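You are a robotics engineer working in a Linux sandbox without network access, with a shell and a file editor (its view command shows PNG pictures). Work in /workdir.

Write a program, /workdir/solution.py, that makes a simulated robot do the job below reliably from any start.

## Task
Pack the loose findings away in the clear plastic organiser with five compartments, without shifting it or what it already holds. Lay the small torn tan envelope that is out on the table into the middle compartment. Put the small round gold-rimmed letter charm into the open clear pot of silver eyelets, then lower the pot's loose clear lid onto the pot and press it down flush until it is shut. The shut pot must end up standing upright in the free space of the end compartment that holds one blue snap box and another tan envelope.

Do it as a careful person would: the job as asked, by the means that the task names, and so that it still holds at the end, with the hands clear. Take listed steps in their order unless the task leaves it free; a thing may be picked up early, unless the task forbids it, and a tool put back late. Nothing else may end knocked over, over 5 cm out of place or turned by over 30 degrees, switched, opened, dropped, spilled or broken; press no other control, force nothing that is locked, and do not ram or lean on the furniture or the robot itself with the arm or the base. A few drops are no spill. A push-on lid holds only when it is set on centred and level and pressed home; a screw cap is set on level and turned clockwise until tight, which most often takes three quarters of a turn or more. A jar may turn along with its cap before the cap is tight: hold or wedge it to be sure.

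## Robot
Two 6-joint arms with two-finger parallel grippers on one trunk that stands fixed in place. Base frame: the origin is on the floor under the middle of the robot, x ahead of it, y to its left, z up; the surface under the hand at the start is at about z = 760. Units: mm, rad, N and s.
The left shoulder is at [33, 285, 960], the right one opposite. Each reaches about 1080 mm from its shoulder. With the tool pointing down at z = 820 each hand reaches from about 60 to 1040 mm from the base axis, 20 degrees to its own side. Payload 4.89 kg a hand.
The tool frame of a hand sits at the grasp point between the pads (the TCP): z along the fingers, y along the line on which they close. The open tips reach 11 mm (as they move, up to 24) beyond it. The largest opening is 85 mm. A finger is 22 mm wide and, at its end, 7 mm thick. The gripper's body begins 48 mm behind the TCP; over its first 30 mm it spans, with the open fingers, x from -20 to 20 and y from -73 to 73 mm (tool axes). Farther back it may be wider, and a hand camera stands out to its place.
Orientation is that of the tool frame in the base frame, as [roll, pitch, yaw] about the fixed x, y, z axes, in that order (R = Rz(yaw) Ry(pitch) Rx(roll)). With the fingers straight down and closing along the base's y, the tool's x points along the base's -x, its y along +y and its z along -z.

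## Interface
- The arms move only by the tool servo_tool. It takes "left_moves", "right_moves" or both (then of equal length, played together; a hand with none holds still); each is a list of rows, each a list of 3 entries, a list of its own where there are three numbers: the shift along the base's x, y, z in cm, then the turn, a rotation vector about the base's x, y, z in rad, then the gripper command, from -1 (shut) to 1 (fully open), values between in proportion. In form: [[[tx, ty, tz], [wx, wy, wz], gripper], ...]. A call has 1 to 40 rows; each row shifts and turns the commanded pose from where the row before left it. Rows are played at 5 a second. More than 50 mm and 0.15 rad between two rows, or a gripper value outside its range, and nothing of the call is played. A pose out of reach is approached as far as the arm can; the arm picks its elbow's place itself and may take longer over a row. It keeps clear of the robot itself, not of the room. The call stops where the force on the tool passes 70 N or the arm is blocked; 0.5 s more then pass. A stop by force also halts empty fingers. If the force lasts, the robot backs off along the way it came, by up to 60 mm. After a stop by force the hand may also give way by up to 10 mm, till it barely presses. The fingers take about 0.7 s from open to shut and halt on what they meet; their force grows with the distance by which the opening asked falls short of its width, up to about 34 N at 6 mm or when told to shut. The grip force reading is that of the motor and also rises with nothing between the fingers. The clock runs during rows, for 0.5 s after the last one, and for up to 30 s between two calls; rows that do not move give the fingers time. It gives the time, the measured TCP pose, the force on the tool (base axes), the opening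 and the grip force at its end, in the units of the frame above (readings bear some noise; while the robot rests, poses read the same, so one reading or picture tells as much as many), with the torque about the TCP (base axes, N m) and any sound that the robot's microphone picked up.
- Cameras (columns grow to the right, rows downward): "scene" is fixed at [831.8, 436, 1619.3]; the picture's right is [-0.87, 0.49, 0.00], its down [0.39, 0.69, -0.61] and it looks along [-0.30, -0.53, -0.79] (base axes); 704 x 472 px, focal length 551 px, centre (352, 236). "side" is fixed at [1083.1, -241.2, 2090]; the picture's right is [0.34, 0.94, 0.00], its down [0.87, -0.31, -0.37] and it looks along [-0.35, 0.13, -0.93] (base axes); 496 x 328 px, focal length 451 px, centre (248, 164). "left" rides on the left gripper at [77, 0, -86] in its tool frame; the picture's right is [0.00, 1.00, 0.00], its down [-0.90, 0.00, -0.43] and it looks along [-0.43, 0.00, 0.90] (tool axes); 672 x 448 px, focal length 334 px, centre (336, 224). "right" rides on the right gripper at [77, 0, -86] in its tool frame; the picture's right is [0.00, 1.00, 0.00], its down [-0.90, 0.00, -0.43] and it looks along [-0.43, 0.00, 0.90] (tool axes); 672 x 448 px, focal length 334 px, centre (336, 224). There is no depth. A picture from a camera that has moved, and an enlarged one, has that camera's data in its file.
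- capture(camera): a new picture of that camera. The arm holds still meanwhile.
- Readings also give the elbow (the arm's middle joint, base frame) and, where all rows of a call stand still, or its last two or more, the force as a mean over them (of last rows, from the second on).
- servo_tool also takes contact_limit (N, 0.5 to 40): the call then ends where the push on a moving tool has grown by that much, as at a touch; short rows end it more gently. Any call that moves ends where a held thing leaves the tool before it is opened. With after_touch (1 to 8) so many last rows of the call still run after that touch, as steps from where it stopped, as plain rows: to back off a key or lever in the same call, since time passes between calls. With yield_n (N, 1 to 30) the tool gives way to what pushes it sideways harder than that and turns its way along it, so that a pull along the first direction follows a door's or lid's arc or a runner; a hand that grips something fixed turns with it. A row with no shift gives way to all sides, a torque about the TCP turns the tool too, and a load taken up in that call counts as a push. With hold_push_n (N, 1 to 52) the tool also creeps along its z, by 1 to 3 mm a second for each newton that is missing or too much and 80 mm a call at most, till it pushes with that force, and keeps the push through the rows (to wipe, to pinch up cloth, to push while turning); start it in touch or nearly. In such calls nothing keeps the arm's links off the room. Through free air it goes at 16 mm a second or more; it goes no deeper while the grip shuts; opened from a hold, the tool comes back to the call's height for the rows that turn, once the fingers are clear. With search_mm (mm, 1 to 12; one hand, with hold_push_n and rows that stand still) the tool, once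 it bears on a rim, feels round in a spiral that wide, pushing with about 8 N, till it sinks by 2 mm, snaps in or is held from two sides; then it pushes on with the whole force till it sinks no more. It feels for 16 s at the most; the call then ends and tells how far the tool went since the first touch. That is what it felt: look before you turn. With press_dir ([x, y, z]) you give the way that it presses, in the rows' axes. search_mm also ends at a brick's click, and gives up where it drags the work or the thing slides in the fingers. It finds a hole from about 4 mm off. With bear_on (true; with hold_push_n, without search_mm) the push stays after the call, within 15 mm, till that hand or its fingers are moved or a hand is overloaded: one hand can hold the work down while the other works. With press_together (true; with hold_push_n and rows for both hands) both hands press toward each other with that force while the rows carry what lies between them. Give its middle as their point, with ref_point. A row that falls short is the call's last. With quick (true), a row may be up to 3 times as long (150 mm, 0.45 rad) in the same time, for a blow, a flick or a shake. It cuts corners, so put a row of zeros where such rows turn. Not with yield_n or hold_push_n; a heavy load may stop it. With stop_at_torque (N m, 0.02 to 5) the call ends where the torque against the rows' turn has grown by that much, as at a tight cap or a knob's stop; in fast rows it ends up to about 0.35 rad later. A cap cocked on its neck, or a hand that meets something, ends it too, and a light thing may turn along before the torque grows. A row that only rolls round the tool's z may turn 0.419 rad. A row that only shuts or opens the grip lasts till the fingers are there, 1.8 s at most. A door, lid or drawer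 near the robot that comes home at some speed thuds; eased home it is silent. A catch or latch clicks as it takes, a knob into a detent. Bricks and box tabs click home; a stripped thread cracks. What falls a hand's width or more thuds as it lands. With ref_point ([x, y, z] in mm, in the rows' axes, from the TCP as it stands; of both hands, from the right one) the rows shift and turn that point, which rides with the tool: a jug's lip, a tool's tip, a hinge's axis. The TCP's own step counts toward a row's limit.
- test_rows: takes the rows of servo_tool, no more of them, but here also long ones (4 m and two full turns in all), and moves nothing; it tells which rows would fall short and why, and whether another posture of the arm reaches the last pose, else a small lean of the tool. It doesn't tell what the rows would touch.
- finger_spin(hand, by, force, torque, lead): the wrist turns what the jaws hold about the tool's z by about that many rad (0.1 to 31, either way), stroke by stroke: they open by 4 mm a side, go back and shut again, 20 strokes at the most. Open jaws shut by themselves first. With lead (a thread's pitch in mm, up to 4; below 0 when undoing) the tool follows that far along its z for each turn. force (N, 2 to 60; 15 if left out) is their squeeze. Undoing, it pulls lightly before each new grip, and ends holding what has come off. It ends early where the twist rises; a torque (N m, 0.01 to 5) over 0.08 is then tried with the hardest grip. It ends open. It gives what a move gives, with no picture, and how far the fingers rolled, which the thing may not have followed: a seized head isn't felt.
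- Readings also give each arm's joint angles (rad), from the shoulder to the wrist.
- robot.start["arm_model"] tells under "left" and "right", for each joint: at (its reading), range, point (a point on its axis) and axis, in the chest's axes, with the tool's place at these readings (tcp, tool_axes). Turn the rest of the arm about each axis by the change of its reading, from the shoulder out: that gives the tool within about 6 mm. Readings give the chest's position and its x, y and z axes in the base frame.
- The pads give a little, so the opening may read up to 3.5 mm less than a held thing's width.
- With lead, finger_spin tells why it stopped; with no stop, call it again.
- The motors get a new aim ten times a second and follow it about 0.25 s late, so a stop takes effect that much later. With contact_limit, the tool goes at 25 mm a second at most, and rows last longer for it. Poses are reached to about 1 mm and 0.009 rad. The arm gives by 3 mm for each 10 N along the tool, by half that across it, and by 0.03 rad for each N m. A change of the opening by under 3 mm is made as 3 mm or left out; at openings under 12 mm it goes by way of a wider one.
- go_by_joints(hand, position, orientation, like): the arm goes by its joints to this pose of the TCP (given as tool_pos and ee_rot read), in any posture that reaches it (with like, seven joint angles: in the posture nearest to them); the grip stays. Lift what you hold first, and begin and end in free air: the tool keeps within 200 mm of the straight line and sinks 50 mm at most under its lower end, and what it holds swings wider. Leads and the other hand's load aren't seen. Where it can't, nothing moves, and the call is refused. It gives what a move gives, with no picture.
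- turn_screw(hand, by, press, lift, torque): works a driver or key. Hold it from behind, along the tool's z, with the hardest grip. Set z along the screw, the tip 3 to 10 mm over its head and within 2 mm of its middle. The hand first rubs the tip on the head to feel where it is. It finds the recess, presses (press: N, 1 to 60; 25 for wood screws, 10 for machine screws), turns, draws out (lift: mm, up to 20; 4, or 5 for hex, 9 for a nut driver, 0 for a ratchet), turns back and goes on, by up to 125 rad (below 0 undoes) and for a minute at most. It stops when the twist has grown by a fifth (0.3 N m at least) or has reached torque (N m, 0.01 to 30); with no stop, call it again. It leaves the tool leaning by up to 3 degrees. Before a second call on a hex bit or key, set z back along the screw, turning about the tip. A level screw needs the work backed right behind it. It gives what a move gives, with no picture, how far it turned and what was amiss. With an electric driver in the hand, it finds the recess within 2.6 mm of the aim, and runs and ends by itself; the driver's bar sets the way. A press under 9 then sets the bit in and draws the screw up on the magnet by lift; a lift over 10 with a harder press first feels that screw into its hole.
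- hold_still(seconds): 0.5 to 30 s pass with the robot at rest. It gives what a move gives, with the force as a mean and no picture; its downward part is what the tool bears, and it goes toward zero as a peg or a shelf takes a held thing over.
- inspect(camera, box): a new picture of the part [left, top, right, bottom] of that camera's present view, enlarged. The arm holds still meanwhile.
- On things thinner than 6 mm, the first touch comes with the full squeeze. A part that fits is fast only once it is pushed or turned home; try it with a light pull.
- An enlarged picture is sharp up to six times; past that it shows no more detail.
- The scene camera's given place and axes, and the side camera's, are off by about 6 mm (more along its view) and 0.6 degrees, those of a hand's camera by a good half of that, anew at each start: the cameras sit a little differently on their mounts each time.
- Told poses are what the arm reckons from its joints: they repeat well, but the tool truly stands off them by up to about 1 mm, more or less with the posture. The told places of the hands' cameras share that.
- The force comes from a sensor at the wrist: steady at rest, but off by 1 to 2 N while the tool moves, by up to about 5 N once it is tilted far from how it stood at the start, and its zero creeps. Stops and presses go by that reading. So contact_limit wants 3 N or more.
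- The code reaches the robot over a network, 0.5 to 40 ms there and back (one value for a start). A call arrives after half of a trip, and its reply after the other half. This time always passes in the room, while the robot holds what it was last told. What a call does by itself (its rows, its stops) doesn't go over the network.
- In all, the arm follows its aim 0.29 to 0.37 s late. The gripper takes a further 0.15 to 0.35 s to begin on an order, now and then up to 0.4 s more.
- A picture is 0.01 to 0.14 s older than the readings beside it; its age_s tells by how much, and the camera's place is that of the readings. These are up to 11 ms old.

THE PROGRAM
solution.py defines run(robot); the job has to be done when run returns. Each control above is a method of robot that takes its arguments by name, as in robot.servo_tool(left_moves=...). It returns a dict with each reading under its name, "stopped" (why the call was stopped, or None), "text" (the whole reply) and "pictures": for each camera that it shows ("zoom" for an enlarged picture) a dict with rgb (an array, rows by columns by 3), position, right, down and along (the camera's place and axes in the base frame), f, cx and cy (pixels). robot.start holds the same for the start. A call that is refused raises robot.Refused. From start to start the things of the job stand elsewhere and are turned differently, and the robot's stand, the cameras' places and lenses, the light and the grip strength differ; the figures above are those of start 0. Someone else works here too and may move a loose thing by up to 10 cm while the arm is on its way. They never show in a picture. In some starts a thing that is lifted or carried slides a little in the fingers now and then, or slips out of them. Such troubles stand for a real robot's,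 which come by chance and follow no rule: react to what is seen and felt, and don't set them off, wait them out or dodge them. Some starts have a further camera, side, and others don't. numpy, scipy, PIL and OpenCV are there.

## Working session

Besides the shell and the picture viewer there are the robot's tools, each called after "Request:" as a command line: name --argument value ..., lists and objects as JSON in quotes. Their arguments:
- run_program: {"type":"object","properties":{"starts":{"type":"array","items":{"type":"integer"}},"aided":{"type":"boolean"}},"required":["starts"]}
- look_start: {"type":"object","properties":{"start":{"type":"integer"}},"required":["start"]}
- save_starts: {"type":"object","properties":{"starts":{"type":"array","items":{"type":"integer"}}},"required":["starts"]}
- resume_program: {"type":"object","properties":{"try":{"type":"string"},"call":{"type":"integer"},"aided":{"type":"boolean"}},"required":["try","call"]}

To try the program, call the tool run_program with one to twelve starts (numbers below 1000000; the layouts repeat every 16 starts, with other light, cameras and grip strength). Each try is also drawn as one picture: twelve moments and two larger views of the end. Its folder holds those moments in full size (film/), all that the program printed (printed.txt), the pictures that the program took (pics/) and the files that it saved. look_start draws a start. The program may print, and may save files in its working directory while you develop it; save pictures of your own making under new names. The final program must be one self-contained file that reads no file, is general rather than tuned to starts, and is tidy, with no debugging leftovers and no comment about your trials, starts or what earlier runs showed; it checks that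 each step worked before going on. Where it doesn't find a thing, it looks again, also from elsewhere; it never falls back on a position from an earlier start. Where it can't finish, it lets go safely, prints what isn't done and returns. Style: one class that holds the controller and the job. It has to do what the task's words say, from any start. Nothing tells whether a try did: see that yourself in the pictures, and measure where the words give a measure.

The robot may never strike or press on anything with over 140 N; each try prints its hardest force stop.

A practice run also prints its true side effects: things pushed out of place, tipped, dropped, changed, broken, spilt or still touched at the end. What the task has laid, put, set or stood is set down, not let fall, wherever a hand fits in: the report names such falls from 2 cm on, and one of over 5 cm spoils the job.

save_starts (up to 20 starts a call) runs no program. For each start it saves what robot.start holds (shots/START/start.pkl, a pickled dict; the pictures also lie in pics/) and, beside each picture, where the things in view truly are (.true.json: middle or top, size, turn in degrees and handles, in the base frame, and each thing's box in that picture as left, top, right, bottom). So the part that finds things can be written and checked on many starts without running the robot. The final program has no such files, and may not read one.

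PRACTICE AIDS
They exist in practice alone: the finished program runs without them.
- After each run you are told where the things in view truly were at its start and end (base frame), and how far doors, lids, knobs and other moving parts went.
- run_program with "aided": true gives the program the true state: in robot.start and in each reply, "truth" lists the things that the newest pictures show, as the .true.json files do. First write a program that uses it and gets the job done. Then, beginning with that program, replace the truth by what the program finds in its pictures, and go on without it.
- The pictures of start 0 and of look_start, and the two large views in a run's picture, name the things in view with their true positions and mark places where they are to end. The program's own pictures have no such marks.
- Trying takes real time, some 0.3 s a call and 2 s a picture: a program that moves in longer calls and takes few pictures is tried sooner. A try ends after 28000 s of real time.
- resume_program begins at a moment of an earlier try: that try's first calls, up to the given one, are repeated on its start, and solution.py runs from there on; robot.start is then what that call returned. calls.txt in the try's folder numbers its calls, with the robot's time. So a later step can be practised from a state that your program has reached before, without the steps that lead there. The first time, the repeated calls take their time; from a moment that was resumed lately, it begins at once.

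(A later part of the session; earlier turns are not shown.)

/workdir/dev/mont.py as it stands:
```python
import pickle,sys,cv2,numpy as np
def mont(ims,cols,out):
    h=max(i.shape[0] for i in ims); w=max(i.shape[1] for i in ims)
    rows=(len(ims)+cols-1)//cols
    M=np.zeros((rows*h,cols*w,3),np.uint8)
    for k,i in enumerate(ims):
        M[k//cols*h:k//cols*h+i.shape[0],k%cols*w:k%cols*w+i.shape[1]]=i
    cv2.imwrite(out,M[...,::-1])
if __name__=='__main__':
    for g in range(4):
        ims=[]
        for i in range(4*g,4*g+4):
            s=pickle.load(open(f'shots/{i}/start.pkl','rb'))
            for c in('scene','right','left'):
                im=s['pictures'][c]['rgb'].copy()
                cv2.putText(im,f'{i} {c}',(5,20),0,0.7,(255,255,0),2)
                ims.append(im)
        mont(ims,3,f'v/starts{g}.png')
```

Request:
run_program --starts '[0,1,2,3,9,10,11,12]' --aided true

```text
start 0: the program ran to its end; ended at 46 s after 44 calls; force stops 0; side effects: none; picture: runs/012_start0/film.png
truly, at the start (base frame, mm): torn envelope middle [640.0, 207.0, 765.0], turned -179.0 degrees; organiser third bay top [848.0, 49.0, 762.0], turned -90.0 degrees; letter charm middle [665.0, -416.0, 761.0], turned 137.0 degrees; eyelet pot middle [651.0, -109.0, 773.0], turned 40.0 degrees; organiser fifth bay top [848.0, -59.0, 762.0], turned -90.0 degrees; setting mat middle [830.0, -285.0, 761.0], turned -89.0 degrees; gem jar lid middle [779.0, 103.0, 782.0], turned -90.0 degrees; brass button middle [786.0, 175.0, 774.0], turned -70.0 degrees; navy button middle [787.0, 161.0, 774.0], turned -70.0 degrees; eyelet pot lid middle [653.0, -30.0, 762.0], turned -90.0 degrees; purple gem jar middle [792.0, 103.0, 782.0], turned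 -90.0 degrees
truly, at the end (base frame, mm): torn envelope middle [640.0, 207.0, 765.0], turned -179.0 degrees; organiser third bay top [848.0, 49.0, 762.0], turned -90.0 degrees; letter charm middle [665.0, -416.0, 761.0], turned 137.0 degrees; eyelet pot middle [651.0, -109.0, 773.0], turned 40.0 degrees; organiser fifth bay top [848.0, -59.0, 762.0], turned -90.0 degrees; gold star snap box middle [807.0, -5.0, 773.0], turned -91.0 degrees; bronze flower snap box middle [883.0, -5.0, 773.0], turned -90.0 degrees; bead organiser middle [851.0, 50.0, 787.0], turned -90.0 degrees; black star snap box middle [913.0, -5.0, 790.0], turned -90.0 degrees; pewter flower snap box middle [855.0, -62.0, 773.0], turned -90.0 degrees; large clear cabochon middle [849.0, 51.0, 763.0], turned -90.0 degrees; ribbon slide middle [807.0, 48.0, 763.0], turned -90.0 degrees; yellow eyelet setter middle [965.0, 12.0, 840.0], turned -90.0 degrees; small clear cabochon middle [883.0, 45.0, 763.0], turned -90.0 degrees; beaded wire middle [874.0, 49.0, 765.0], turned -91.0 degrees; moonstone envelope middle [899.0, -61.0, 777.0], turned -90.0 degrees
truly, parts that move: yellow setter grip slides from 0 (shut) to 40 (open) mm: -0 at the start, -0 to -0 on the way, -0 at the end; bead scale tare button slides from 0 (shut) to 2 (open) mm: -0 at the start, -0 to -0 on the way, -0 at the end

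start 1: the program ran to its end; ended at 44 s after 44 calls; force stops 0; side effects: none; picture: runs/012_start1/film.png
truly, at the start (base frame, mm): torn envelope middle [489.0, 112.0, 765.0], turned -169.0 degrees; organiser third bay top [798.0, 99.0, 762.0], turned -90.0 degrees; letter charm middle [458.0, -351.0, 761.0], turned 69.0 degrees; eyelet pot middle [669.0, -41.0, 773.0], turned -94.0 degrees; organiser fifth bay top [798.0, -9.0, 762.0], turned -90.0 degrees; gem jar lid middle [729.0, 153.0, 782.0], turned -90.0 degrees; eyelet pot lid middle [603.0, 20.0, 762.0], turned -90.0 degrees; purple gem jar middle [742.0, 153.0, 782.0], turned -90.0 degrees; jet button middle [728.0, 233.0, 773.0], turned -70.0 degrees; navy button middle [737.0, 211.0, 774.0], turned -70.0 degrees; brass button middle [736.0, 225.0, 774.0], turned -70.0 degrees; topaz gem jar middle [762.0, 153.0, 782.0], turned -90.0 degrees; green button middle [749.0, 232.0, 774.0], turned -70.0 degrees; cream button middle [761.0, 212.0, 774.0], turned -70.0 degrees; brad box middle [749.0, 212.0, 767.0], turned -90.0 degrees; maroon button middle [760.0, 232.0, 774.0], turned -70.0 degrees
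truly, at the end (base frame, mm): torn envelope middle [489.0, 112.0, 765.0], turned -169.0 degrees; organiser third bay top [798.0, 99.0, 762.0], turned -90.0 degrees; letter charm middle [458.0, -351.0, 761.0], turned 69.0 degrees; eyelet pot middle [669.0, -41.0, 773.0], turned -94.0 degrees; organiser fifth bay top [798.0, -9.0, 762.0], turned -90.0 degrees; gold star snap box middle [757.0, 45.0, 773.0], turned -91.0 degrees; bronze flower snap box middle [833.0, 45.0, 773.0], turned -90.0 degrees; bead organiser middle [801.0, 100.0, 787.0], turned -90.0 degrees; black star snap box middle [863.0, 45.0, 790.0], turned -90.0 degrees; pewter flower snap box middle [805.0, -12.0, 773.0], turned -90.0 degrees; large clear cabochon middle [799.0, 101.0, 763.0], turned -90.0 degrees; ribbon slide middle [757.0, 98.0, 763.0], turned -90.0 degrees; small clear cabochon middle [833.0, 95.0, 763.0], turned -90.0 degrees; yellow eyelet setter middle [915.0, 62.0, 840.0], turned -90.0 degrees; moonstone envelope middle [849.0, -10.0, 777.0], turned -90.0 degrees; beaded wire middle [824.0, 99.0, 765.0], turned -90.0 degrees
truly, parts that move: yellow setter grip slides from 0 (shut) to 40 (open) mm: -0 at the start, -0 to -0 on the way, -0 at the end; bead scale tare button slides from 0 (shut) to 2 (open) mm: -0 at the start, -0 to -0 on the way, -0 at the end

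start 2: the program ran to its end; ended at 46 s after 44 calls; force stops 0; side effects: none; picture: runs/012_start2/film.png
truly, at the start (base frame, mm): torn envelope middle [482.0, 39.0, 765.0], turned 165.0 degrees; organiser third bay top [748.0, 49.0, 762.0], turned -90.0 degrees; letter charm middle [437.0, -176.0, 761.0], turned 97.0 degrees; eyelet pot middle [415.0, -224.0, 773.0], turned 90.0 degrees; organiser fifth bay top [748.0, -59.0, 762.0], turned -90.0 degrees; eyelet dish middle [750.0, -480.0, 772.0], turned -90.0 degrees; brass button middle [686.0, 175.0, 774.0], turned -70.0 degrees; navy button middle [687.0, 161.0, 774.0], turned -70.0 degrees; gem jar lid middle [679.0, 103.0, 782.0], turned -90.0 degrees; green button middle [699.0, 182.0, 774.0], turned -70.0 degrees; purple gem jar middle [692.0, 103.0, 782.0], turned -90.0 degrees; maroon button middle [710.0, 182.0, 774.0], turned -70.0 degrees; setting mat middle [730.0, -285.0, 761.0], turned -88.0 degrees; cream button middle [711.0, 162.0, 774.0], turned -70.0 degrees; brad box middle [699.0, 162.0, 767.0], turned -90.0 degrees; black button middle [721.0, 182.0, 773.0], turned -70.0 degrees
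truly, at the end (base frame, mm): torn envelope middle [482.0, 39.0, 765.0], turned 165.0 degrees; organiser third bay top [748.0, 49.0, 762.0], turned -90.0 degrees; letter charm middle [437.0, -176.0, 761.0], turned 97.0 degrees; eyelet pot middle [415.0, -224.0, 773.0], turned 90.0 degrees; organiser fifth bay top [748.0, -59.0, 762.0], turned -90.0 degrees; gold star snap box middle [707.0, -5.0, 773.0], turned -91.0 degrees; bronze flower snap box middle [783.0, -5.0, 773.0], turned -90.0 degrees; bead organiser middle [751.0, 50.0, 787.0], turned -90.0 degrees; black star snap box middle [813.0, -5.0, 790.0], turned -90.0 degrees; pewter flower snap box middle [755.0, -62.0, 773.0], turned -90.0 degrees; large clear cabochon middle [749.0, 51.0, 763.0], turned -90.0 degrees; ribbon slide middle [707.0, 48.0, 763.0], turned -90.0 degrees; yellow eyelet setter middle [865.0, 12.0, 840.0], turned -90.0 degrees; small clear cabochon middle [783.0, 45.0, 763.0], turned -90.0 degrees; beaded wire middle [774.0, 49.0, 765.0], turned -90.0 degrees; moonstone envelope middle [799.0, -60.0, 777.0], turned -90.0 degrees
truly, parts that move: yellow setter grip slides from 0 (shut) to 40 (open) mm: -0 at the start, -0 to -0 on the way, -0 at the end

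start 3: the program ran to its end; ended at 46 s after 44 calls; force stops 0; side effects: none; picture: runs/012_start3/film.png
truly, at the start (base frame, mm): torn envelope middle [685.0, 340.0, 765.0], turned -30.0 degrees; organiser third bay top [798.0, 149.0, 762.0], turned -90.0 degrees; letter charm middle [590.0, -232.0, 761.0], turned 22.0 degrees; eyelet pot middle [498.0, 41.0, 773.0], turned -109.0 degrees; organiser fifth bay top [798.0, 41.0, 762.0], turned -90.0 degrees; jet button middle [728.0, 283.0, 773.0], turned -70.0 degrees; brass button middle [736.0, 275.0, 774.0], turned -70.0 degrees; navy button middle [737.0, 261.0, 774.0], turned -70.0 degrees; green button middle [749.0, 282.0, 774.0], turned -70.0 degrees; gem jar lid middle [729.0, 203.0, 782.0], turned -90.0 degrees; maroon button middle [760.0, 281.0, 774.0], turned -70.0 degrees; cream button middle [761.0, 262.0, 774.0], turned -70.0 degrees; purple gem jar middle [742.0, 203.0, 782.0], turned -90.0 degrees; black button middle [771.0, 281.0, 773.0], turned -70.0 degrees; brad box middle [750.0, 262.0, 767.0], turned -90.0 degrees; topaz gem jar middle [762.0, 203.0, 782.0], turned -90.0 degrees
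truly, at the end (base frame, mm): torn envelope middle [685.0, 340.0, 765.0], turned -30.0 degrees; organiser third bay top [798.0, 149.0, 762.0], turned -90.0 degrees; letter charm middle [590.0, -232.0, 761.0], turned 22.0 degrees; eyelet pot middle [498.0, 41.0, 773.0], turned -109.0 degrees; organiser fifth bay top [798.0, 41.0, 762.0], turned -90.0 degrees; gold star snap box middle [757.0, 95.0, 773.0], turned -91.0 degrees; bronze flower snap box middle [833.0, 95.0, 773.0], turned -90.0 degrees; bead organiser middle [801.0, 150.0, 787.0], turned -90.0 degrees; black star snap box middle [863.0, 95.0, 790.0], turned -90.0 degrees; pewter flower snap box middle [805.0, 38.0, 773.0], turned -90.0 degrees; large clear cabochon middle [799.0, 151.0, 763.0], turned -90.0 degrees; ribbon slide middle [757.0, 148.0, 763.0], turned -90.0 degrees; yellow eyelet setter middle [915.0, 112.0, 840.0], turned -90.0 degrees; small clear cabochon middle [833.0, 145.0, 763.0], turned -90.0 degrees; beaded wire middle [824.0, 149.0, 765.0], turned -91.0 degrees; moonstone envelope middle [849.0, 39.0, 777.0], turned -90.0 degrees

start 9: the program ran to its end; ended at 47 s after 44 calls; force stops 0; side effects: none; picture: runs/012_start9/film.png
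truly, at the start (base frame, mm): torn envelope middle [476.0, 288.0, 765.0], turned 126.0 degrees; organiser third bay top [748.0, 49.0, 762.0], turned -90.0 degrees; letter charm middle [670.0, -426.0, 761.0], turned -4.0 degrees; eyelet pot middle [444.0, -255.0, 773.0], turned -60.0 degrees; organiser fifth bay top [748.0, -59.0, 762.0], turned -90.0 degrees; eyelet dish middle [750.0, -480.0, 772.0], turned -90.0 degrees; brass eyelet middle [757.0, -495.0, 770.0], turned -90.0 degrees; setting mat middle [730.0, -285.0, 761.0], turned -88.0 degrees; sorting dish middle [885.0, -480.0, 772.0], turned -90.0 degrees; navy button middle [687.0, 161.0, 774.0], turned -70.0 degrees; gem jar lid middle [679.0, 103.0, 782.0], turned -90.0 degrees; green button middle [699.0, 182.0, 774.0], turned -70.0 degrees; maroon button middle [710.0, 182.0, 774.0], turned -70.0 degrees; purple gem jar middle [692.0, 103.0, 782.0], turned -90.0 degrees; blue leather blank middle [885.0, -358.0, 761.0], turned -59.0 degrees; cream button middle [711.0, 162.0, 774.0], turned -70.0 degrees
truly, at the end (base frame, mm): torn envelope middle [476.0, 288.0, 765.0], turned 126.0 degrees; organiser third bay top [748.0, 49.0, 762.0], turned -90.0 degrees; letter charm middle [670.0, -426.0, 761.0], turned -4.0 degrees; eyelet pot middle [444.0, -255.0, 773.0], turned -60.0 degrees; organiser fifth bay top [748.0, -59.0, 762.0], turned -90.0 degrees; gold star snap box middle [707.0, -5.0, 773.0], turned -91.0 degrees; bronze flower snap box middle [783.0, -5.0, 773.0], turned -90.0 degrees; bead organiser middle [751.0, 50.0, 787.0], turned -90.0 degrees; black star snap box middle [813.0, -5.0, 790.0], turned -90.0 degrees; pewter flower snap box middle [755.0, -62.0, 773.0], turned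 -90.0 degrees; large clear cabochon middle [749.0, 51.0, 763.0], turned -90.0 degrees; ribbon slide middle [707.0, 48.0, 763.0], turned -90.0 degrees; small clear cabochon middle [783.0, 45.0, 763.0], turned -90.0 degrees; yellow eyelet setter middle [865.0, 12.0, 840.0], turned -90.0 degrees; beaded wire middle [774.0, 49.0, 765.0], turned -90.0 degrees; moonstone envelope middle [799.0, -60.0, 777.0], turned -90.0 degrees
truly, parts that move: bead scale tare button slides from 0 (shut) to 2 (open) mm: -0 at the start, -0 to -0 on the way, -0 at the end; yellow setter grip slides from 0 (shut) to 40 (open) mm: -0 at the start, -0 to -0 on the way, -0 at the end

start 10: the program ran to its end; ended at 47 s after 44 calls; force stops 0; side effects: none; picture: runs/012_start10/film.png
truly, at the start (base frame, mm): torn envelope middle [600.0, 350.0, 765.0], turned -121.0 degrees; organiser third bay top [848.0, 99.0, 762.0], turned -90.0 degrees; letter charm middle [815.0, -83.0, 761.0], turned -112.0 degrees; eyelet pot middle [589.0, -313.0, 773.0], turned -18.0 degrees; organiser fifth bay top [848.0, -9.0, 762.0], turned -90.0 degrees; gem jar lid middle [779.0, 153.0, 782.0], turned -90.0 degrees; eyelet pot lid middle [653.0, 20.0, 762.0], turned -90.0 degrees; purple gem jar middle [792.0, 153.0, 782.0], turned -90.0 degrees; brass button middle [786.0, 225.0, 774.0], turned -70.0 degrees; topaz gem jar middle [812.0, 153.0, 782.0], turned -90.0 degrees; brad box middle [800.0, 212.0, 767.0], turned -90.0 degrees; cream button middle [811.0, 212.0, 774.0], turned -70.0 degrees; maroon button middle [810.0, 231.0, 774.0], turned -70.0 degrees; amber gem jar middle [832.0, 153.0, 782.0], turned -90.0 degrees; ribbon slide middle [807.0, 98.0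, 763.0], turned -90.0 degrees; black button middle [821.0, 231.0, 773.0], turned -70.0 degrees
truly, at the end (base frame, mm): torn envelope middle [600.0, 350.0, 765.0], turned -121.0 degrees; organiser third bay top [848.0, 99.0, 762.0], turned -90.0 degrees; letter charm middle [815.0, -83.0, 761.0], turned -112.0 degrees; eyelet pot middle [589.0, -313.0, 773.0], turned -18.0 degrees; organiser fifth bay top [848.0, -9.0, 762.0], turned -90.0 degrees; gold star snap box middle [807.0, 45.0, 773.0], turned -91.0 degrees; bead organiser middle [851.0, 100.0, 787.0], turned -90.0 degrees; bronze flower snap box middle [883.0, 45.0, 773.0], turned -90.0 degrees; black star snap box middle [913.0, 45.0, 790.0], turned -90.0 degrees; pewter flower snap box middle [855.0, -12.0, 773.0], turned -90.0 degrees; large clear cabochon middle [849.0, 101.0, 763.0], turned -90.0 degrees; ribbon slide middle [807.0, 98.0, 763.0], turned -90.0 degrees; small clear cabochon middle [883.0, 95.0, 763.0], turned -90.0 degrees; yellow eyelet setter middle [965.0, 62.0, 840.0], turned -90.0 degrees; beaded wire middle [874.0, 99.0, 765.0], turned -91.0 degrees; moonstone envelope middle [899.0, -11.0, 777.0], turned -90.0 degrees
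truly, parts that move: yellow setter grip slides from 0 (shut) to 40 (open) mm: -0 at the start, -0 to -0 on the way, -0 at the end

start 11: the program ran to its end; ended at 44 s after 44 calls; force stops 0; side effects: none; picture: runs/012_start11/film.png
truly, at the start (base frame, mm): torn envelope middle [460.0, 310.0, 765.0], turned 64.0 degrees; organiser third bay top [798.0, 149.0, 762.0], turned -90.0 degrees; letter charm middle [687.0, 39.0, 761.0], turned 151.0 degrees; eyelet pot middle [478.0, 116.0, 773.0], turned 30.0 degrees; organiser fifth bay top [798.0, 41.0, 762.0], turned -90.0 degrees; eyelet pot lid middle [603.0, 70.0, 762.0], turned -90.0 degrees; setting mat middle [780.0, -185.0, 761.0], turned -89.0 degrees; pewter flower snap box middle [805.0, 38.0, 773.0], turned -90.0 degrees; gold star snap box middle [757.0, 95.0, 773.0], turned -91.0 degrees; brass button middle [736.0, 275.0, 774.0], turned -70.0 degrees; navy button middle [737.0, 261.0, 774.0], turned -70.0 degrees; gem jar lid middle [729.0, 203.0, 782.0], turned -90.0 degrees; green button middle [749.0, 282.0, 774.0], turned -70.0 degrees; moonstone envelope middle [849.0, 39.0, 777.0], turned -90.0 degrees; maroon button middle [760.0, 281.0, 774.0], turned -70.0 degrees; purple gem jar middle [742.0, 203.0, 782.0], turned -90.0 degrees
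truly, at the end (base frame, mm): torn envelope middle [460.0, 310.0, 765.0], turned 64.0 degrees; organiser third bay top [798.0, 149.0, 762.0], turned -90.0 degrees; letter charm middle [687.0, 39.0, 761.0], turned 151.0 degrees; eyelet pot middle [478.0, 116.0, 773.0], turned 30.0 degrees; organiser fifth bay top [798.0, 41.0, 762.0], turned -90.0 degrees; gold star snap box middle [757.0, 95.0, 773.0], turned -91.0 degrees; bead organiser middle [801.0, 150.0, 787.0], turned -90.0 degrees; bronze flower snap box middle [833.0, 95.0, 773.0], turned -90.0 degrees; black star snap box middle [863.0, 95.0, 790.0], turned -90.0 degrees; pewter flower snap box middle [805.0, 38.0, 773.0], turned -90.0 degrees; large clear cabochon middle [799.0, 151.0, 763.0], turned -90.0 degrees; ribbon slide middle [757.0, 148.0, 763.0], turned -90.0 degrees; small clear cabochon middle [833.0, 145.0, 763.0], turned -90.0 degrees; yellow eyelet setter middle [915.0, 112.0, 840.0], turned -90.0 degrees; beaded wire middle [824.0, 149.0, 765.0], turned -91.0 degrees; moonstone envelope middle [849.0, 39.0, 777.0], turned -90.0 degrees
truly, parts that move: yellow setter grip slides from 0 (shut) to 40 (open) mm: -0 at the start, -0 to -0 on the way, -0 at the end

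start 12: the program ran to its end; ended at 47 s after 44 calls; force stops 0; side effects: none; picture: runs/012_start12/film.png
truly, at the start (base frame, mm): torn envelope middle [570.0, 227.0, 765.0], turned -16.0 degrees; organiser third bay top [798.0, 99.0, 762.0], turned -90.0 degrees; letter charm middle [545.0, 11.0, 761.0], turned 77.0 degrees; eyelet pot middle [506.0, 113.0, 773.0], turned -39.0 degrees; organiser fifth bay top [798.0, -9.0, 762.0], turned -90.0 degrees; setting mat middle [780.0, -235.0, 761.0], turned -89.0 degrees; press lever middle [851.0, 590.0, 902.0], turned to -48.0 degrees (shut -48.0, open 1.0); eyelet pot lid middle [603.0, 20.0, 762.0], turned -90.0 degrees; pewter flower snap box middle [805.0, -12.0, 773.0], turned -90.0 degrees; gold star snap box middle [757.0, 45.0, 773.0], turned -91.0 degrees; moonstone envelope middle [849.0, -11.0, 777.0], turned -90.0 degrees; bronze flower snap box middle [833.0, 45.0, 773.0], turned -90.0 degrees; black star snap box middle [863.0, 45.0, 790.0], turned -90.0 degrees; brass button middle [736.0, 225.0, 774.0], turned -70.0 degrees; maroon button middle [760.0, 231.0, 774.0], turned -70.0 degrees; tan leather blank middle [935.0, -175.0, 761.0], turned -77.0 degrees
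truly, at the end (base frame, mm): torn envelope middle [570.0, 227.0, 765.0], turned -16.0 degrees; organiser third bay top [798.0, 99.0, 762.0], turned -90.0 degrees; letter charm middle [545.0, 11.0, 761.0], turned 77.0 degrees; eyelet pot middle [506.0, 113.0, 773.0], turned -39.0 degrees; organiser fifth bay top [798.0, -9.0, 762.0], turned -90.0 degrees; gold star snap box middle [757.0, 45.0, 773.0], turned -91.0 degrees; bronze flower snap box middle [833.0, 45.0, 773.0], turned -90.0 degrees; bead organiser middle [801.0, 100.0, 787.0], turned -90.0 degrees; black star snap box middle [863.0, 45.0, 790.0], turned -90.0 degrees; pewter flower snap box middle [805.0, -12.0, 773.0], turned -90.0 degrees; large clear cabochon middle [799.0, 101.0, 763.0], turned -90.0 degrees; ribbon slide middle [757.0, 98.0, 763.0], turned -90.0 degrees; small clear cabochon middle [833.0, 95.0, 763.0], turned -90.0 degrees; yellow eyelet setter middle [915.0, 62.0, 840.0], turned -90.0 degrees; beaded wire middle [824.0, 99.0, 765.0], turned -91.0 degrees; moonstone envelope middle [849.0, -11.0, 777.0], turned -90.0 degrees
truly, parts that move: press lever turns from -48 (shut) to 1 (open) degrees: -48 at the start, -48 to -48 on the way, -48 at the end; yellow setter grip slides from 0 (shut) to 40 (open) mm: -0 at the start, -0 to -0 on the way, -0 at the end
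```

```bash
cd /workdir; ls; cat dev/base.py; cat dev/ba.py; cat dev/show.py; ls runs runs/012_start0
```

```text
dev
pics
runs
shots
solution.py
start0
v
import math, pickle, time
import numpy as np, cv2
from scipy.spatial.transform import Rotation as Rot

def down(yaw=0.0, pitch=0.0):
    return Rot.from_euler('z', yaw) * Rot.from_euler('y', pitch) * Rot.from_matrix(np.diag([-1., 1., -1.]))

class B:
    def __init__(s, robot):
        s.r = robot; s.last = robot.start
        s.pos = {h: np.array(robot.start[h+'_tool_pos'], float) for h in ('left','right')}
        s.rot = {h: Rot.from_euler('xyz', robot.start[h+'_ee_rot']) for h in ('left','right')}
        s.g = {h: min(1,robot.start[h+'_width']/42.5-1) for h in ('left','right')}
        s.n = 0
    def P(s,h): return np.array(s.last[h+'_tool_pos'],float)
    def R(s,h): return Rot.from_euler('xyz', s.last[h+'_ee_rot'])
    def move(s, h, p=None, R=None, w=None, step=40., rest=0, tag='', **kw):
        p = s.pos[h] if p is None else np.array(p, float)
        R = s.rot[h] if R is None else R
        if w is not None: s.g[h] = float(np.clip(w/42.5-1,-1,1))
        d = p - s.pos[h]; rv = (R*s.rot[h].inv()).as_rotvec()
        n = max(1, math.ceil(np.linalg.norm(d)/step), math.ceil(np.linalg.norm(rv)/0.14))
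        rows = [[list(d/n/10), list(rv/n), s.g[h]]]*n + [[[0,0,0],[0,0,0],s.g[h]]]*rest
        while rows:
            o = s.r.servo_tool(**{h+'_moves': rows[:40]}, **kw); rows = rows[40:]
            s.last = o
            if o['stopped']: break
        s.pos[h] = p; s.rot[h] = R
        if o["stopped"] or any("out of reach" in k for k in o): s.pos[h] = s.P(h); s.rot[h]=s.R(h)
        if tag: print(tag, o[h+'_tool_pos'], 'F', o[h+'_force'],'w', o[h+'_width'], o[h+'_finger_force'], (o['stopped'] or '')[:70])
        return o
    def save(s, name, pic):
        pickle.dump(pic, open(f'{name}.pkl','wb'))
    def snap(s, cam, name):
        o = s.r.capture(camera=cam); pic = o['pictures'][cam]; s.save(name, pic); return pic
    def zoom(s, cam, box, name):
        o = s.r.inspect(camera=cam, box=[int(b) for b in box]); pic = o['pictures']['zoom']; s.save(name, pic); return pic
    def look(s, h, target, dist, yaw=0., pitch=0.):
        R = down(yaw, pitch)
        cam = np.array(target,float) - dist*R.apply([-0.43,0,0.903])
        return s.move(h, cam - R.apply([77,0,-86]), R, rest=1)
def proj(pic, p):
    d = np.asarray(p,float) - pic['position']
    z = d@pic['along']
    return np.stack([pic['cx']+pic['f']*(d@pic['right'])/z, pic['cy']+pic['f']*(d@pic['down'])/z],-1)
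def ext(w): return 10.7+math.sqrt(57.5**2-(w/2-5.5)**2)-44
def tr(o,*names):
    for t in o.get('truth',[]):
        if any(n in t['name'] for n in names): print('   TRUE',t['name'],t.get('centre',t.get('top')),t.get('yaw'),t.get('tilt'),t.get('foot_top_z'))
def extra(o):
    for l in o['text'].split('\n'):
        if not l.startswith(('left_','right_','chest','clock','right joints','left joints')): print('   TXT',l[:200])
class X(B):
    h='right'
    def grip(s,w,tag=''):
        o=s.move(s.h,w=w,rest=3,tag=tag); extra(o); return o
    def pinch(s,c,yaw,wo,w,wc,tip,tag):
        h=s.h
        s.move(h,[*c,850],down(yaw),w=wo)
        if tip is None:
            s.move(h,[*c,765+ext(wo)],step=20,rest=2)
            s.move(h,[*c,755+ext(wo)],step=1,contact_limit=3,tag='##touch')
            s.move(h,s.pos[h]+[0,0,ext(w)-ext(wo)-0.3],rest=1)
        else: s.move(h,[*c,tip+ext(w)],step=20,rest=2)
        return s.grip(wc,'##'+tag)
    def z(s,name):
        return s.zoom(s.h,[224,208,448,357],name)
    def truth(s,*n):
        tr(s.r.capture(camera=s.h),*n)

def settle(b,p,R=None,tag=''):
    h=b.h; p=np.array(p,float); b.move(h,p,R,step=10,rest=1)
    for k in range(4):
        e=p-b.P(h)
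        if abs(e).max()<0.25: break
        b.move(h,b.pos[h]+e*0.8,rest=1)
    if tag: print(tag,p.round(1),b.P(h),b.last[h+'_force'])
import sys,pickle,cv2,numpy as np,itertools
from scipy.optimize import least_squares
from scipy.spatial.transform import Rotation as Rot
def load(f): return pickle.load(open(f,'rb'))
def cam(p,d=np.zeros(6)):
    A=np.stack([p['right'],p['down'],p['along']],1)
    U,_,V=np.linalg.svd(A); A=U@V
    return p['position']+A@d[:3], A@Rot.from_rotvec(d[3:]).as_matrix()
def rays(p,uv,d):
    c,A=cam(p,d); uv=np.atleast_2d(uv)
    r=np.c_[(uv[:,0]+.5-p['cx'])/p['f'],(uv[:,1]+.5-p['cy'])/p['f'],np.ones(len(uv))]@A.T
    return c,r/np.linalg.norm(r,axis=1)[:,None]
def proj(p,X,d):
    c,A=cam(p,d); q=(np.asarray(X,float)-c)@A
    return np.stack([p['cx']-.5+p['f']*q[...,0]/q[...,2],p['cy']-.5+p['f']*q[...,1]/q[...,2]],-1)
def ortho(p,d,x0,x1,y0,y1,z,s):
    X,Y=np.meshgrid(np.arange(x0,x1,1/s),np.arange(y0,y1,1/s),indexing='ij')
    uv=proj(p,np.stack([X,Y,X*0+z],-1),d).astype(np.float32)
    return cv2.remap(p['rgb'],uv[...,0],uv[...,1],cv2.INTER_CUBIC)
def onplane(p,uv,z,d):
    c,r=rays(p,uv,d); return c+r*((z-c[2])/r[:,2])[:,None]
def tri(obs,d):
    A=np.zeros((3,3));b=np.zeros(3)
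    for p,uv in obs:
        c,r=rays(p,np.array(uv,float),d); M=np.eye(3)-np.outer(r[0],r[0]); A+=M;b+=M@c
    return np.linalg.solve(A,b)
def calib(P,box,z=775,s=2.5):
    sift=cv2.SIFT_create(contrastThreshold=0.02)
    F=[]
    d0=np.zeros(6)
    for p in P:
        o=ortho(p,d0,*box,z,s); k,de=sift.detectAndCompute(cv2.cvtColor(o,cv2.COLOR_RGB2GRAY),None)
        pt=np.array([q.pt for q in k])-0.25; W=np.c_[box[0]+pt[:,1]/s,box[2]+pt[:,0]/s,np.full(len(pt),z)]
        F.append((proj(p,W,d0),de,W))
    M=[]
    for i,j in itertools.combinations(range(len(P)),2):
        if np.linalg.norm(P[i]['position']-P[j]['position'])<5: continue
        m=[a for a,b in cv2.BFMatcher().knnMatch(F[i][1],F[j][1],k=2) if a.distance<0.7*b.distance and np.linalg.norm(F[i][2][a.queryIdx]-F[j][2][a.trainIdx])<40]
        if m: M.append((i,j,F[i][0][[a.queryIdx for a in m]],F[j][0][[a.trainIdx for a in m]]))
    def res(d):
        o=[]
        for i,j,a,b in M:
            c1,r1=rays(P[i],a,d);c2,r2=rays(P[j],b,d); n=np.cross(r1,r2); n/=np.linalg.norm(n,axis=1)[:,None]
            o.append(n@(c2-c1))
        return np.r_[np.concatenate(o),d[:3]/3*.3,d[3:]/0.006*.3]
    r=least_squares(res,np.zeros(6),loss='soft_l1',f_scale=.5,x_scale=[1,1,1,.003,.003,.003])
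    r=least_squares(res,r.x,loss='cauchy',f_scale=.2,x_scale=[1,1,1,.003,.003,.003])
    print([(i,j,len(a)) for i,j,a,b in M],np.median(abs(r.fun)),r.x.round(4))
    return r.x
if __name__=='__main__':
    R='runs/003_start4/'
    P=[load(R+n+'.pkl') for n in 'org_top org_top_z b5_top b5_top_z b5_obl b5_obl_z b5_side b5_side_z charm_top charm_obl'.split()]
    d=calib(P,(600,850,-330,250))
    np.save('dev/d3.npy',d)
    print(P[1]['cx'],P[1]['cy'],P[1]['f'])
import sys,pickle,cv2,numpy as np
sys.path.insert(0,'dev')
from mont import mont
# usage: show.py out cols scale files...
out,cols,sc=sys.argv[1],int(sys.argv[2]),float(sys.argv[3])
ims=[]
for f in sys.argv[4:]:
    im=pickle.load(open(f,'rb'))['rgb'] if f.endswith('.pkl') else cv2.imread(f)[...,::-1]
    im=cv2.resize(np.ascontiguousarray(im),None,fx=sc,fy=sc,interpolation=cv2.INTER_AREA if sc<1 else cv2.INTER_CUBIC)
    cv2.putText(im,'/'.join(f.split('/')[-3:])[-34:].replace('pics/',''),(3,12),0,0.4,(255,255,0),1)
    ims.append(im)
mont(ims,cols,out)
runs:
002_start0
003_start4
004_start4
005_start4
006_start4
007_start4
008_start4
009_start4
010_start4
011_start0
012_start0
012_start1
012_start10
012_start11
012_start12
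012_start2
012_start3
012_start9

runs/012_start0:
T.json
bay3a.pkl
bay3b.pkl
bay5.pkl
cal0.pkl
cal1.pkl
cal2.pkl
cal3.pkl
cal4.pkl
calls.txt
charm.pkl
envelope.pkl
film
film.png
fing.pkl
lid.pkl
org.pkl
pics
pot.pkl
printed.txt
rel5.pkl
solution.py
sv_left.pkl
sv_left_a.pkl
sv_left_b.pkl
sv_left_c.pkl
sv_right.pkl
sv_right_a.pkl
sv_right_b.pkl
sv_right_c.pkl
```

```bash
cd /workdir; cat dev/x8.py; cat dev/p.sh; cat dev/ls.py; nproc; free -g; python3 -c "import cv2,scipy,numpy;print(cv2.__version__,scipy.__version__,numpy.__version__)"
```

```text
def run(robot):
    b = X(robot); import json
    T = {t['name']: t for t in robot.start['truth']}
    b.move('left',[470,220,1120],down(0)); b.move('right',[470,-220,1120],down(0),rest=1)
    for h in('left','right'):
        o=robot.capture(camera=h); b.save('sv_'+h,o['pictures'][h]); T.update({t['name']: t for t in o['truth']})
        b.zoom(h,[0,0,384,256],f'sv_{h}_a'); b.zoom(h,[288,0,672,256],f'sv_{h}_b'); b.zoom(h,[168,160,504,384],f'sv_{h}_c')
    O=np.array(T['organiser fifth bay']['top'][:2]); 
    T.setdefault('eyelet pot lid',{'centre':[*(O+[-195,29]),762],'yaw':-90})
    json.dump(T,open('T.json','w'))
    def look(h,p,yaw,height,ahead,half,name):
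        R=down(yaw); cam=np.array(p,float)+[0,0,height]+R.apply([ahead,0,0])
        b.move(h,cam-R.apply([77,0,-86]),R,rest=1)
        pic=b.snap(h,name+'_f') if half is None else None
        if half is None: return
        P=b.P(h);R=b.R(h); pic=dict(position=P+R.apply([77,0,-86]),right=R.apply([0,1,0]),down=R.apply([-.903,0,-.43]),along=R.apply([-.43,0,.903]),f=333.9,cx=336,cy=224)
        u,v=proj(pic,p); s=half*334/height; v=max(v,s)
        b.zoom(h,[u-1.5*s,v-s,u+1.5*s,v+s],name)
    b.move('left',[400,480,1100])
    h='right'
    b.move(h,[O[0]-90,O[1],1050],down(0),rest=1); b.zoom(h,[134,60,538,330],'org')
    look(h,[*(O+[-30,0]),783],0,190,40,70,'bay5')
    C=[*(O+[-45,10]),900]
    for k,(dp,yaw) in enumerate((((0,0,0),0),((0,0,0),1.3),((0,0,0),-1.3),((-60,0,0),0),((0,-60,50),0))):
        b.move(h,np.add(C,dp),down(yaw),rest=1); b.zoom(h,[168,90,504,314],f'cal{k}')
    b.move(h,[*(O+[-52,0]),850],down(0),w=48,rest=2); b.zoom(h,[224,170,448,320],'rel5')
    b.move(h,[*(O+[-150,-100]),880],w=30,rest=2); b.zoom(h,[252,240,420,352],'fing'); b.move(h,w=85)
    for n in('eyelet pot','eyelet pot lid','letter charm'):
        look(h,T[n]['centre'],0,200,40,70,n.split()[-1])
    b.move(h,[400,-480,1100])
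    h='left'; look(h,T['torn envelope']['centre'],0,200,40,70,'envelope')
    b.move(h,b.pos[h]*[1,1,0]+[0,0,920])
    b.move(h,[*(O+[-14,108]),900],down(-1.571),rest=1); b.zoom(h,[168,90,504,314],'bay3a')
    b.move(h,[*(O+[-14,108-50]),880],rest=1); b.zoom(h,[168,0,504,224],'bay3b')
#!/bin/bash
R=$(ls -d /workdir/runs/* | tail -${1:-1} | head -1); echo $R; grep -E '##|TRUE|TXT|Error|Traceback' $R/printed.txt | sed -E 's/ right aim//; s/ left aim//; s/ \[\]$//; s/stop None//; s/the force on the tool changed.*got//; s/T \[[^]]*\]//' | cut -c1-220
import pickle,json,glob,sys
import numpy as np
for i in map(int,sys.argv[1:]):
    s=pickle.load(open(f'shots/{i}/start.pkl','rb'))
    T={}
    for f in glob.glob(f'shots/{i}/pics/*.true.json'):
        for t in json.load(open(f))['things']: T[t['name']]=t
    print('==',i,list(s['pictures']),s['left_tool_pos'],s['right_tool_pos'],s['chest position'],[ (round(p['f']),p['rgb'].shape[:2]) for p in s['pictures'].values()])
    for n in sorted(T):
        t=T[n]
        if n in('torn envelope','letter charm','eyelet pot','eyelet pot lid','setting mat') or 'organiser' in n or i==0: print('   ',n,t.get('centre',t.get('top')),t['size'],t['yaw'],t.get('foot_top_z'))
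    print('    others',[n for n in T if n not in('torn envelope','letter charm','eyelet pot','eyelet pot lid','setting mat') and 'organiser' not in n])
2
               total        used        free      shared  buff/cache   available
Mem:               3           0           3           0           0           3
Swap:              0           0           0
4.12.0 1.16.1 2.3.5
```

```bash
cd /workdir; R=runs/012_start0; python3 dev/show.py v/a.png 2 1 $R/sv_left.pkl $R/sv_right.pkl $R/sv_left_a.pkl $R/sv_right_b.pkl $R/org.pkl $R/bay5.pkl; python3 dev/show.py v/b.png 2 1 $R/rel5.pkl $R/fing.pkl $R/pot.pkl $R/lid.pkl $R/charm.pkl $R/envelope.pkl; cat $R/T.json | head -c 1500
```

```text
{"torn envelope": {"name": "torn envelope", "centre": [640.0, 207.0, 765.0], "size": [44.0, 47.0, 9.0], "yaw": -179.0, "tilt": 0, "foot_top_z": [760.0, 769.0]}, "organiser third bay": {"name": "organiser third bay", "top": [848.0, 49.0, 762.0], "size": [52.0, 150.0], "yaw": -90.0}, "letter charm": {"name": "letter charm", "centre": [665.0, -416.0, 761.0], "size": [19.0, 19.0, 3.0], "yaw": 137.0, "tilt": 0, "foot_top_z": [760.0, 763.0]}, "eyelet pot": {"name": "eyelet pot", "centre": [651.0, -109.0, 773.0], "size": [45.0, 45.0, 27.0], "yaw": 40.0, "tilt": 0, "foot_top_z": [760.0, 787.0]}, "organiser fifth bay": {"name": "organiser fifth bay", "top": [848.0, -59.0, 762.0], "size": [53.0, 150.0], "yaw": -90.0}, "setting mat": {"name": "setting mat", "centre": [830.0, -285.0, 761.0], "size": [218.0, 168.0, 3.0], "yaw": -89.0, "tilt": 0, "foot_top_z": [760.0, 763.0]}, "gem jar lid": {"name": "gem jar lid", "centre": [779.0, 103.0, 782.0], "size": [39.0, 39.0, 10.0], "yaw": -90.0, "tilt": 90, "foot_top_z": [762.0, 801.0]}, "brass button": {"name": "brass button", "centre": [786.0, 175.0, 774.0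], "size": [12.0, 12.0, 5.0], "yaw": -70.0, "tilt": 0, "foot_top_z": [772.0, 777.0]}, "navy button": {"name": "navy button", "centre": [787.0, 161.0, 774.0], "size": [12.0, 12.0, 5.0], "yaw": -70.0, "tilt": 0, "foot_top_z": [772.0, 777.0]}, "eyelet pot lid": {"name": "eyelet pot lid", "centre": [653.0, -30.0, 762.0], "size": [48.0, 54.0, 5.0], "yaw": -90.0, "tilt": 0, "foot_top_z": [760.0, 765
```

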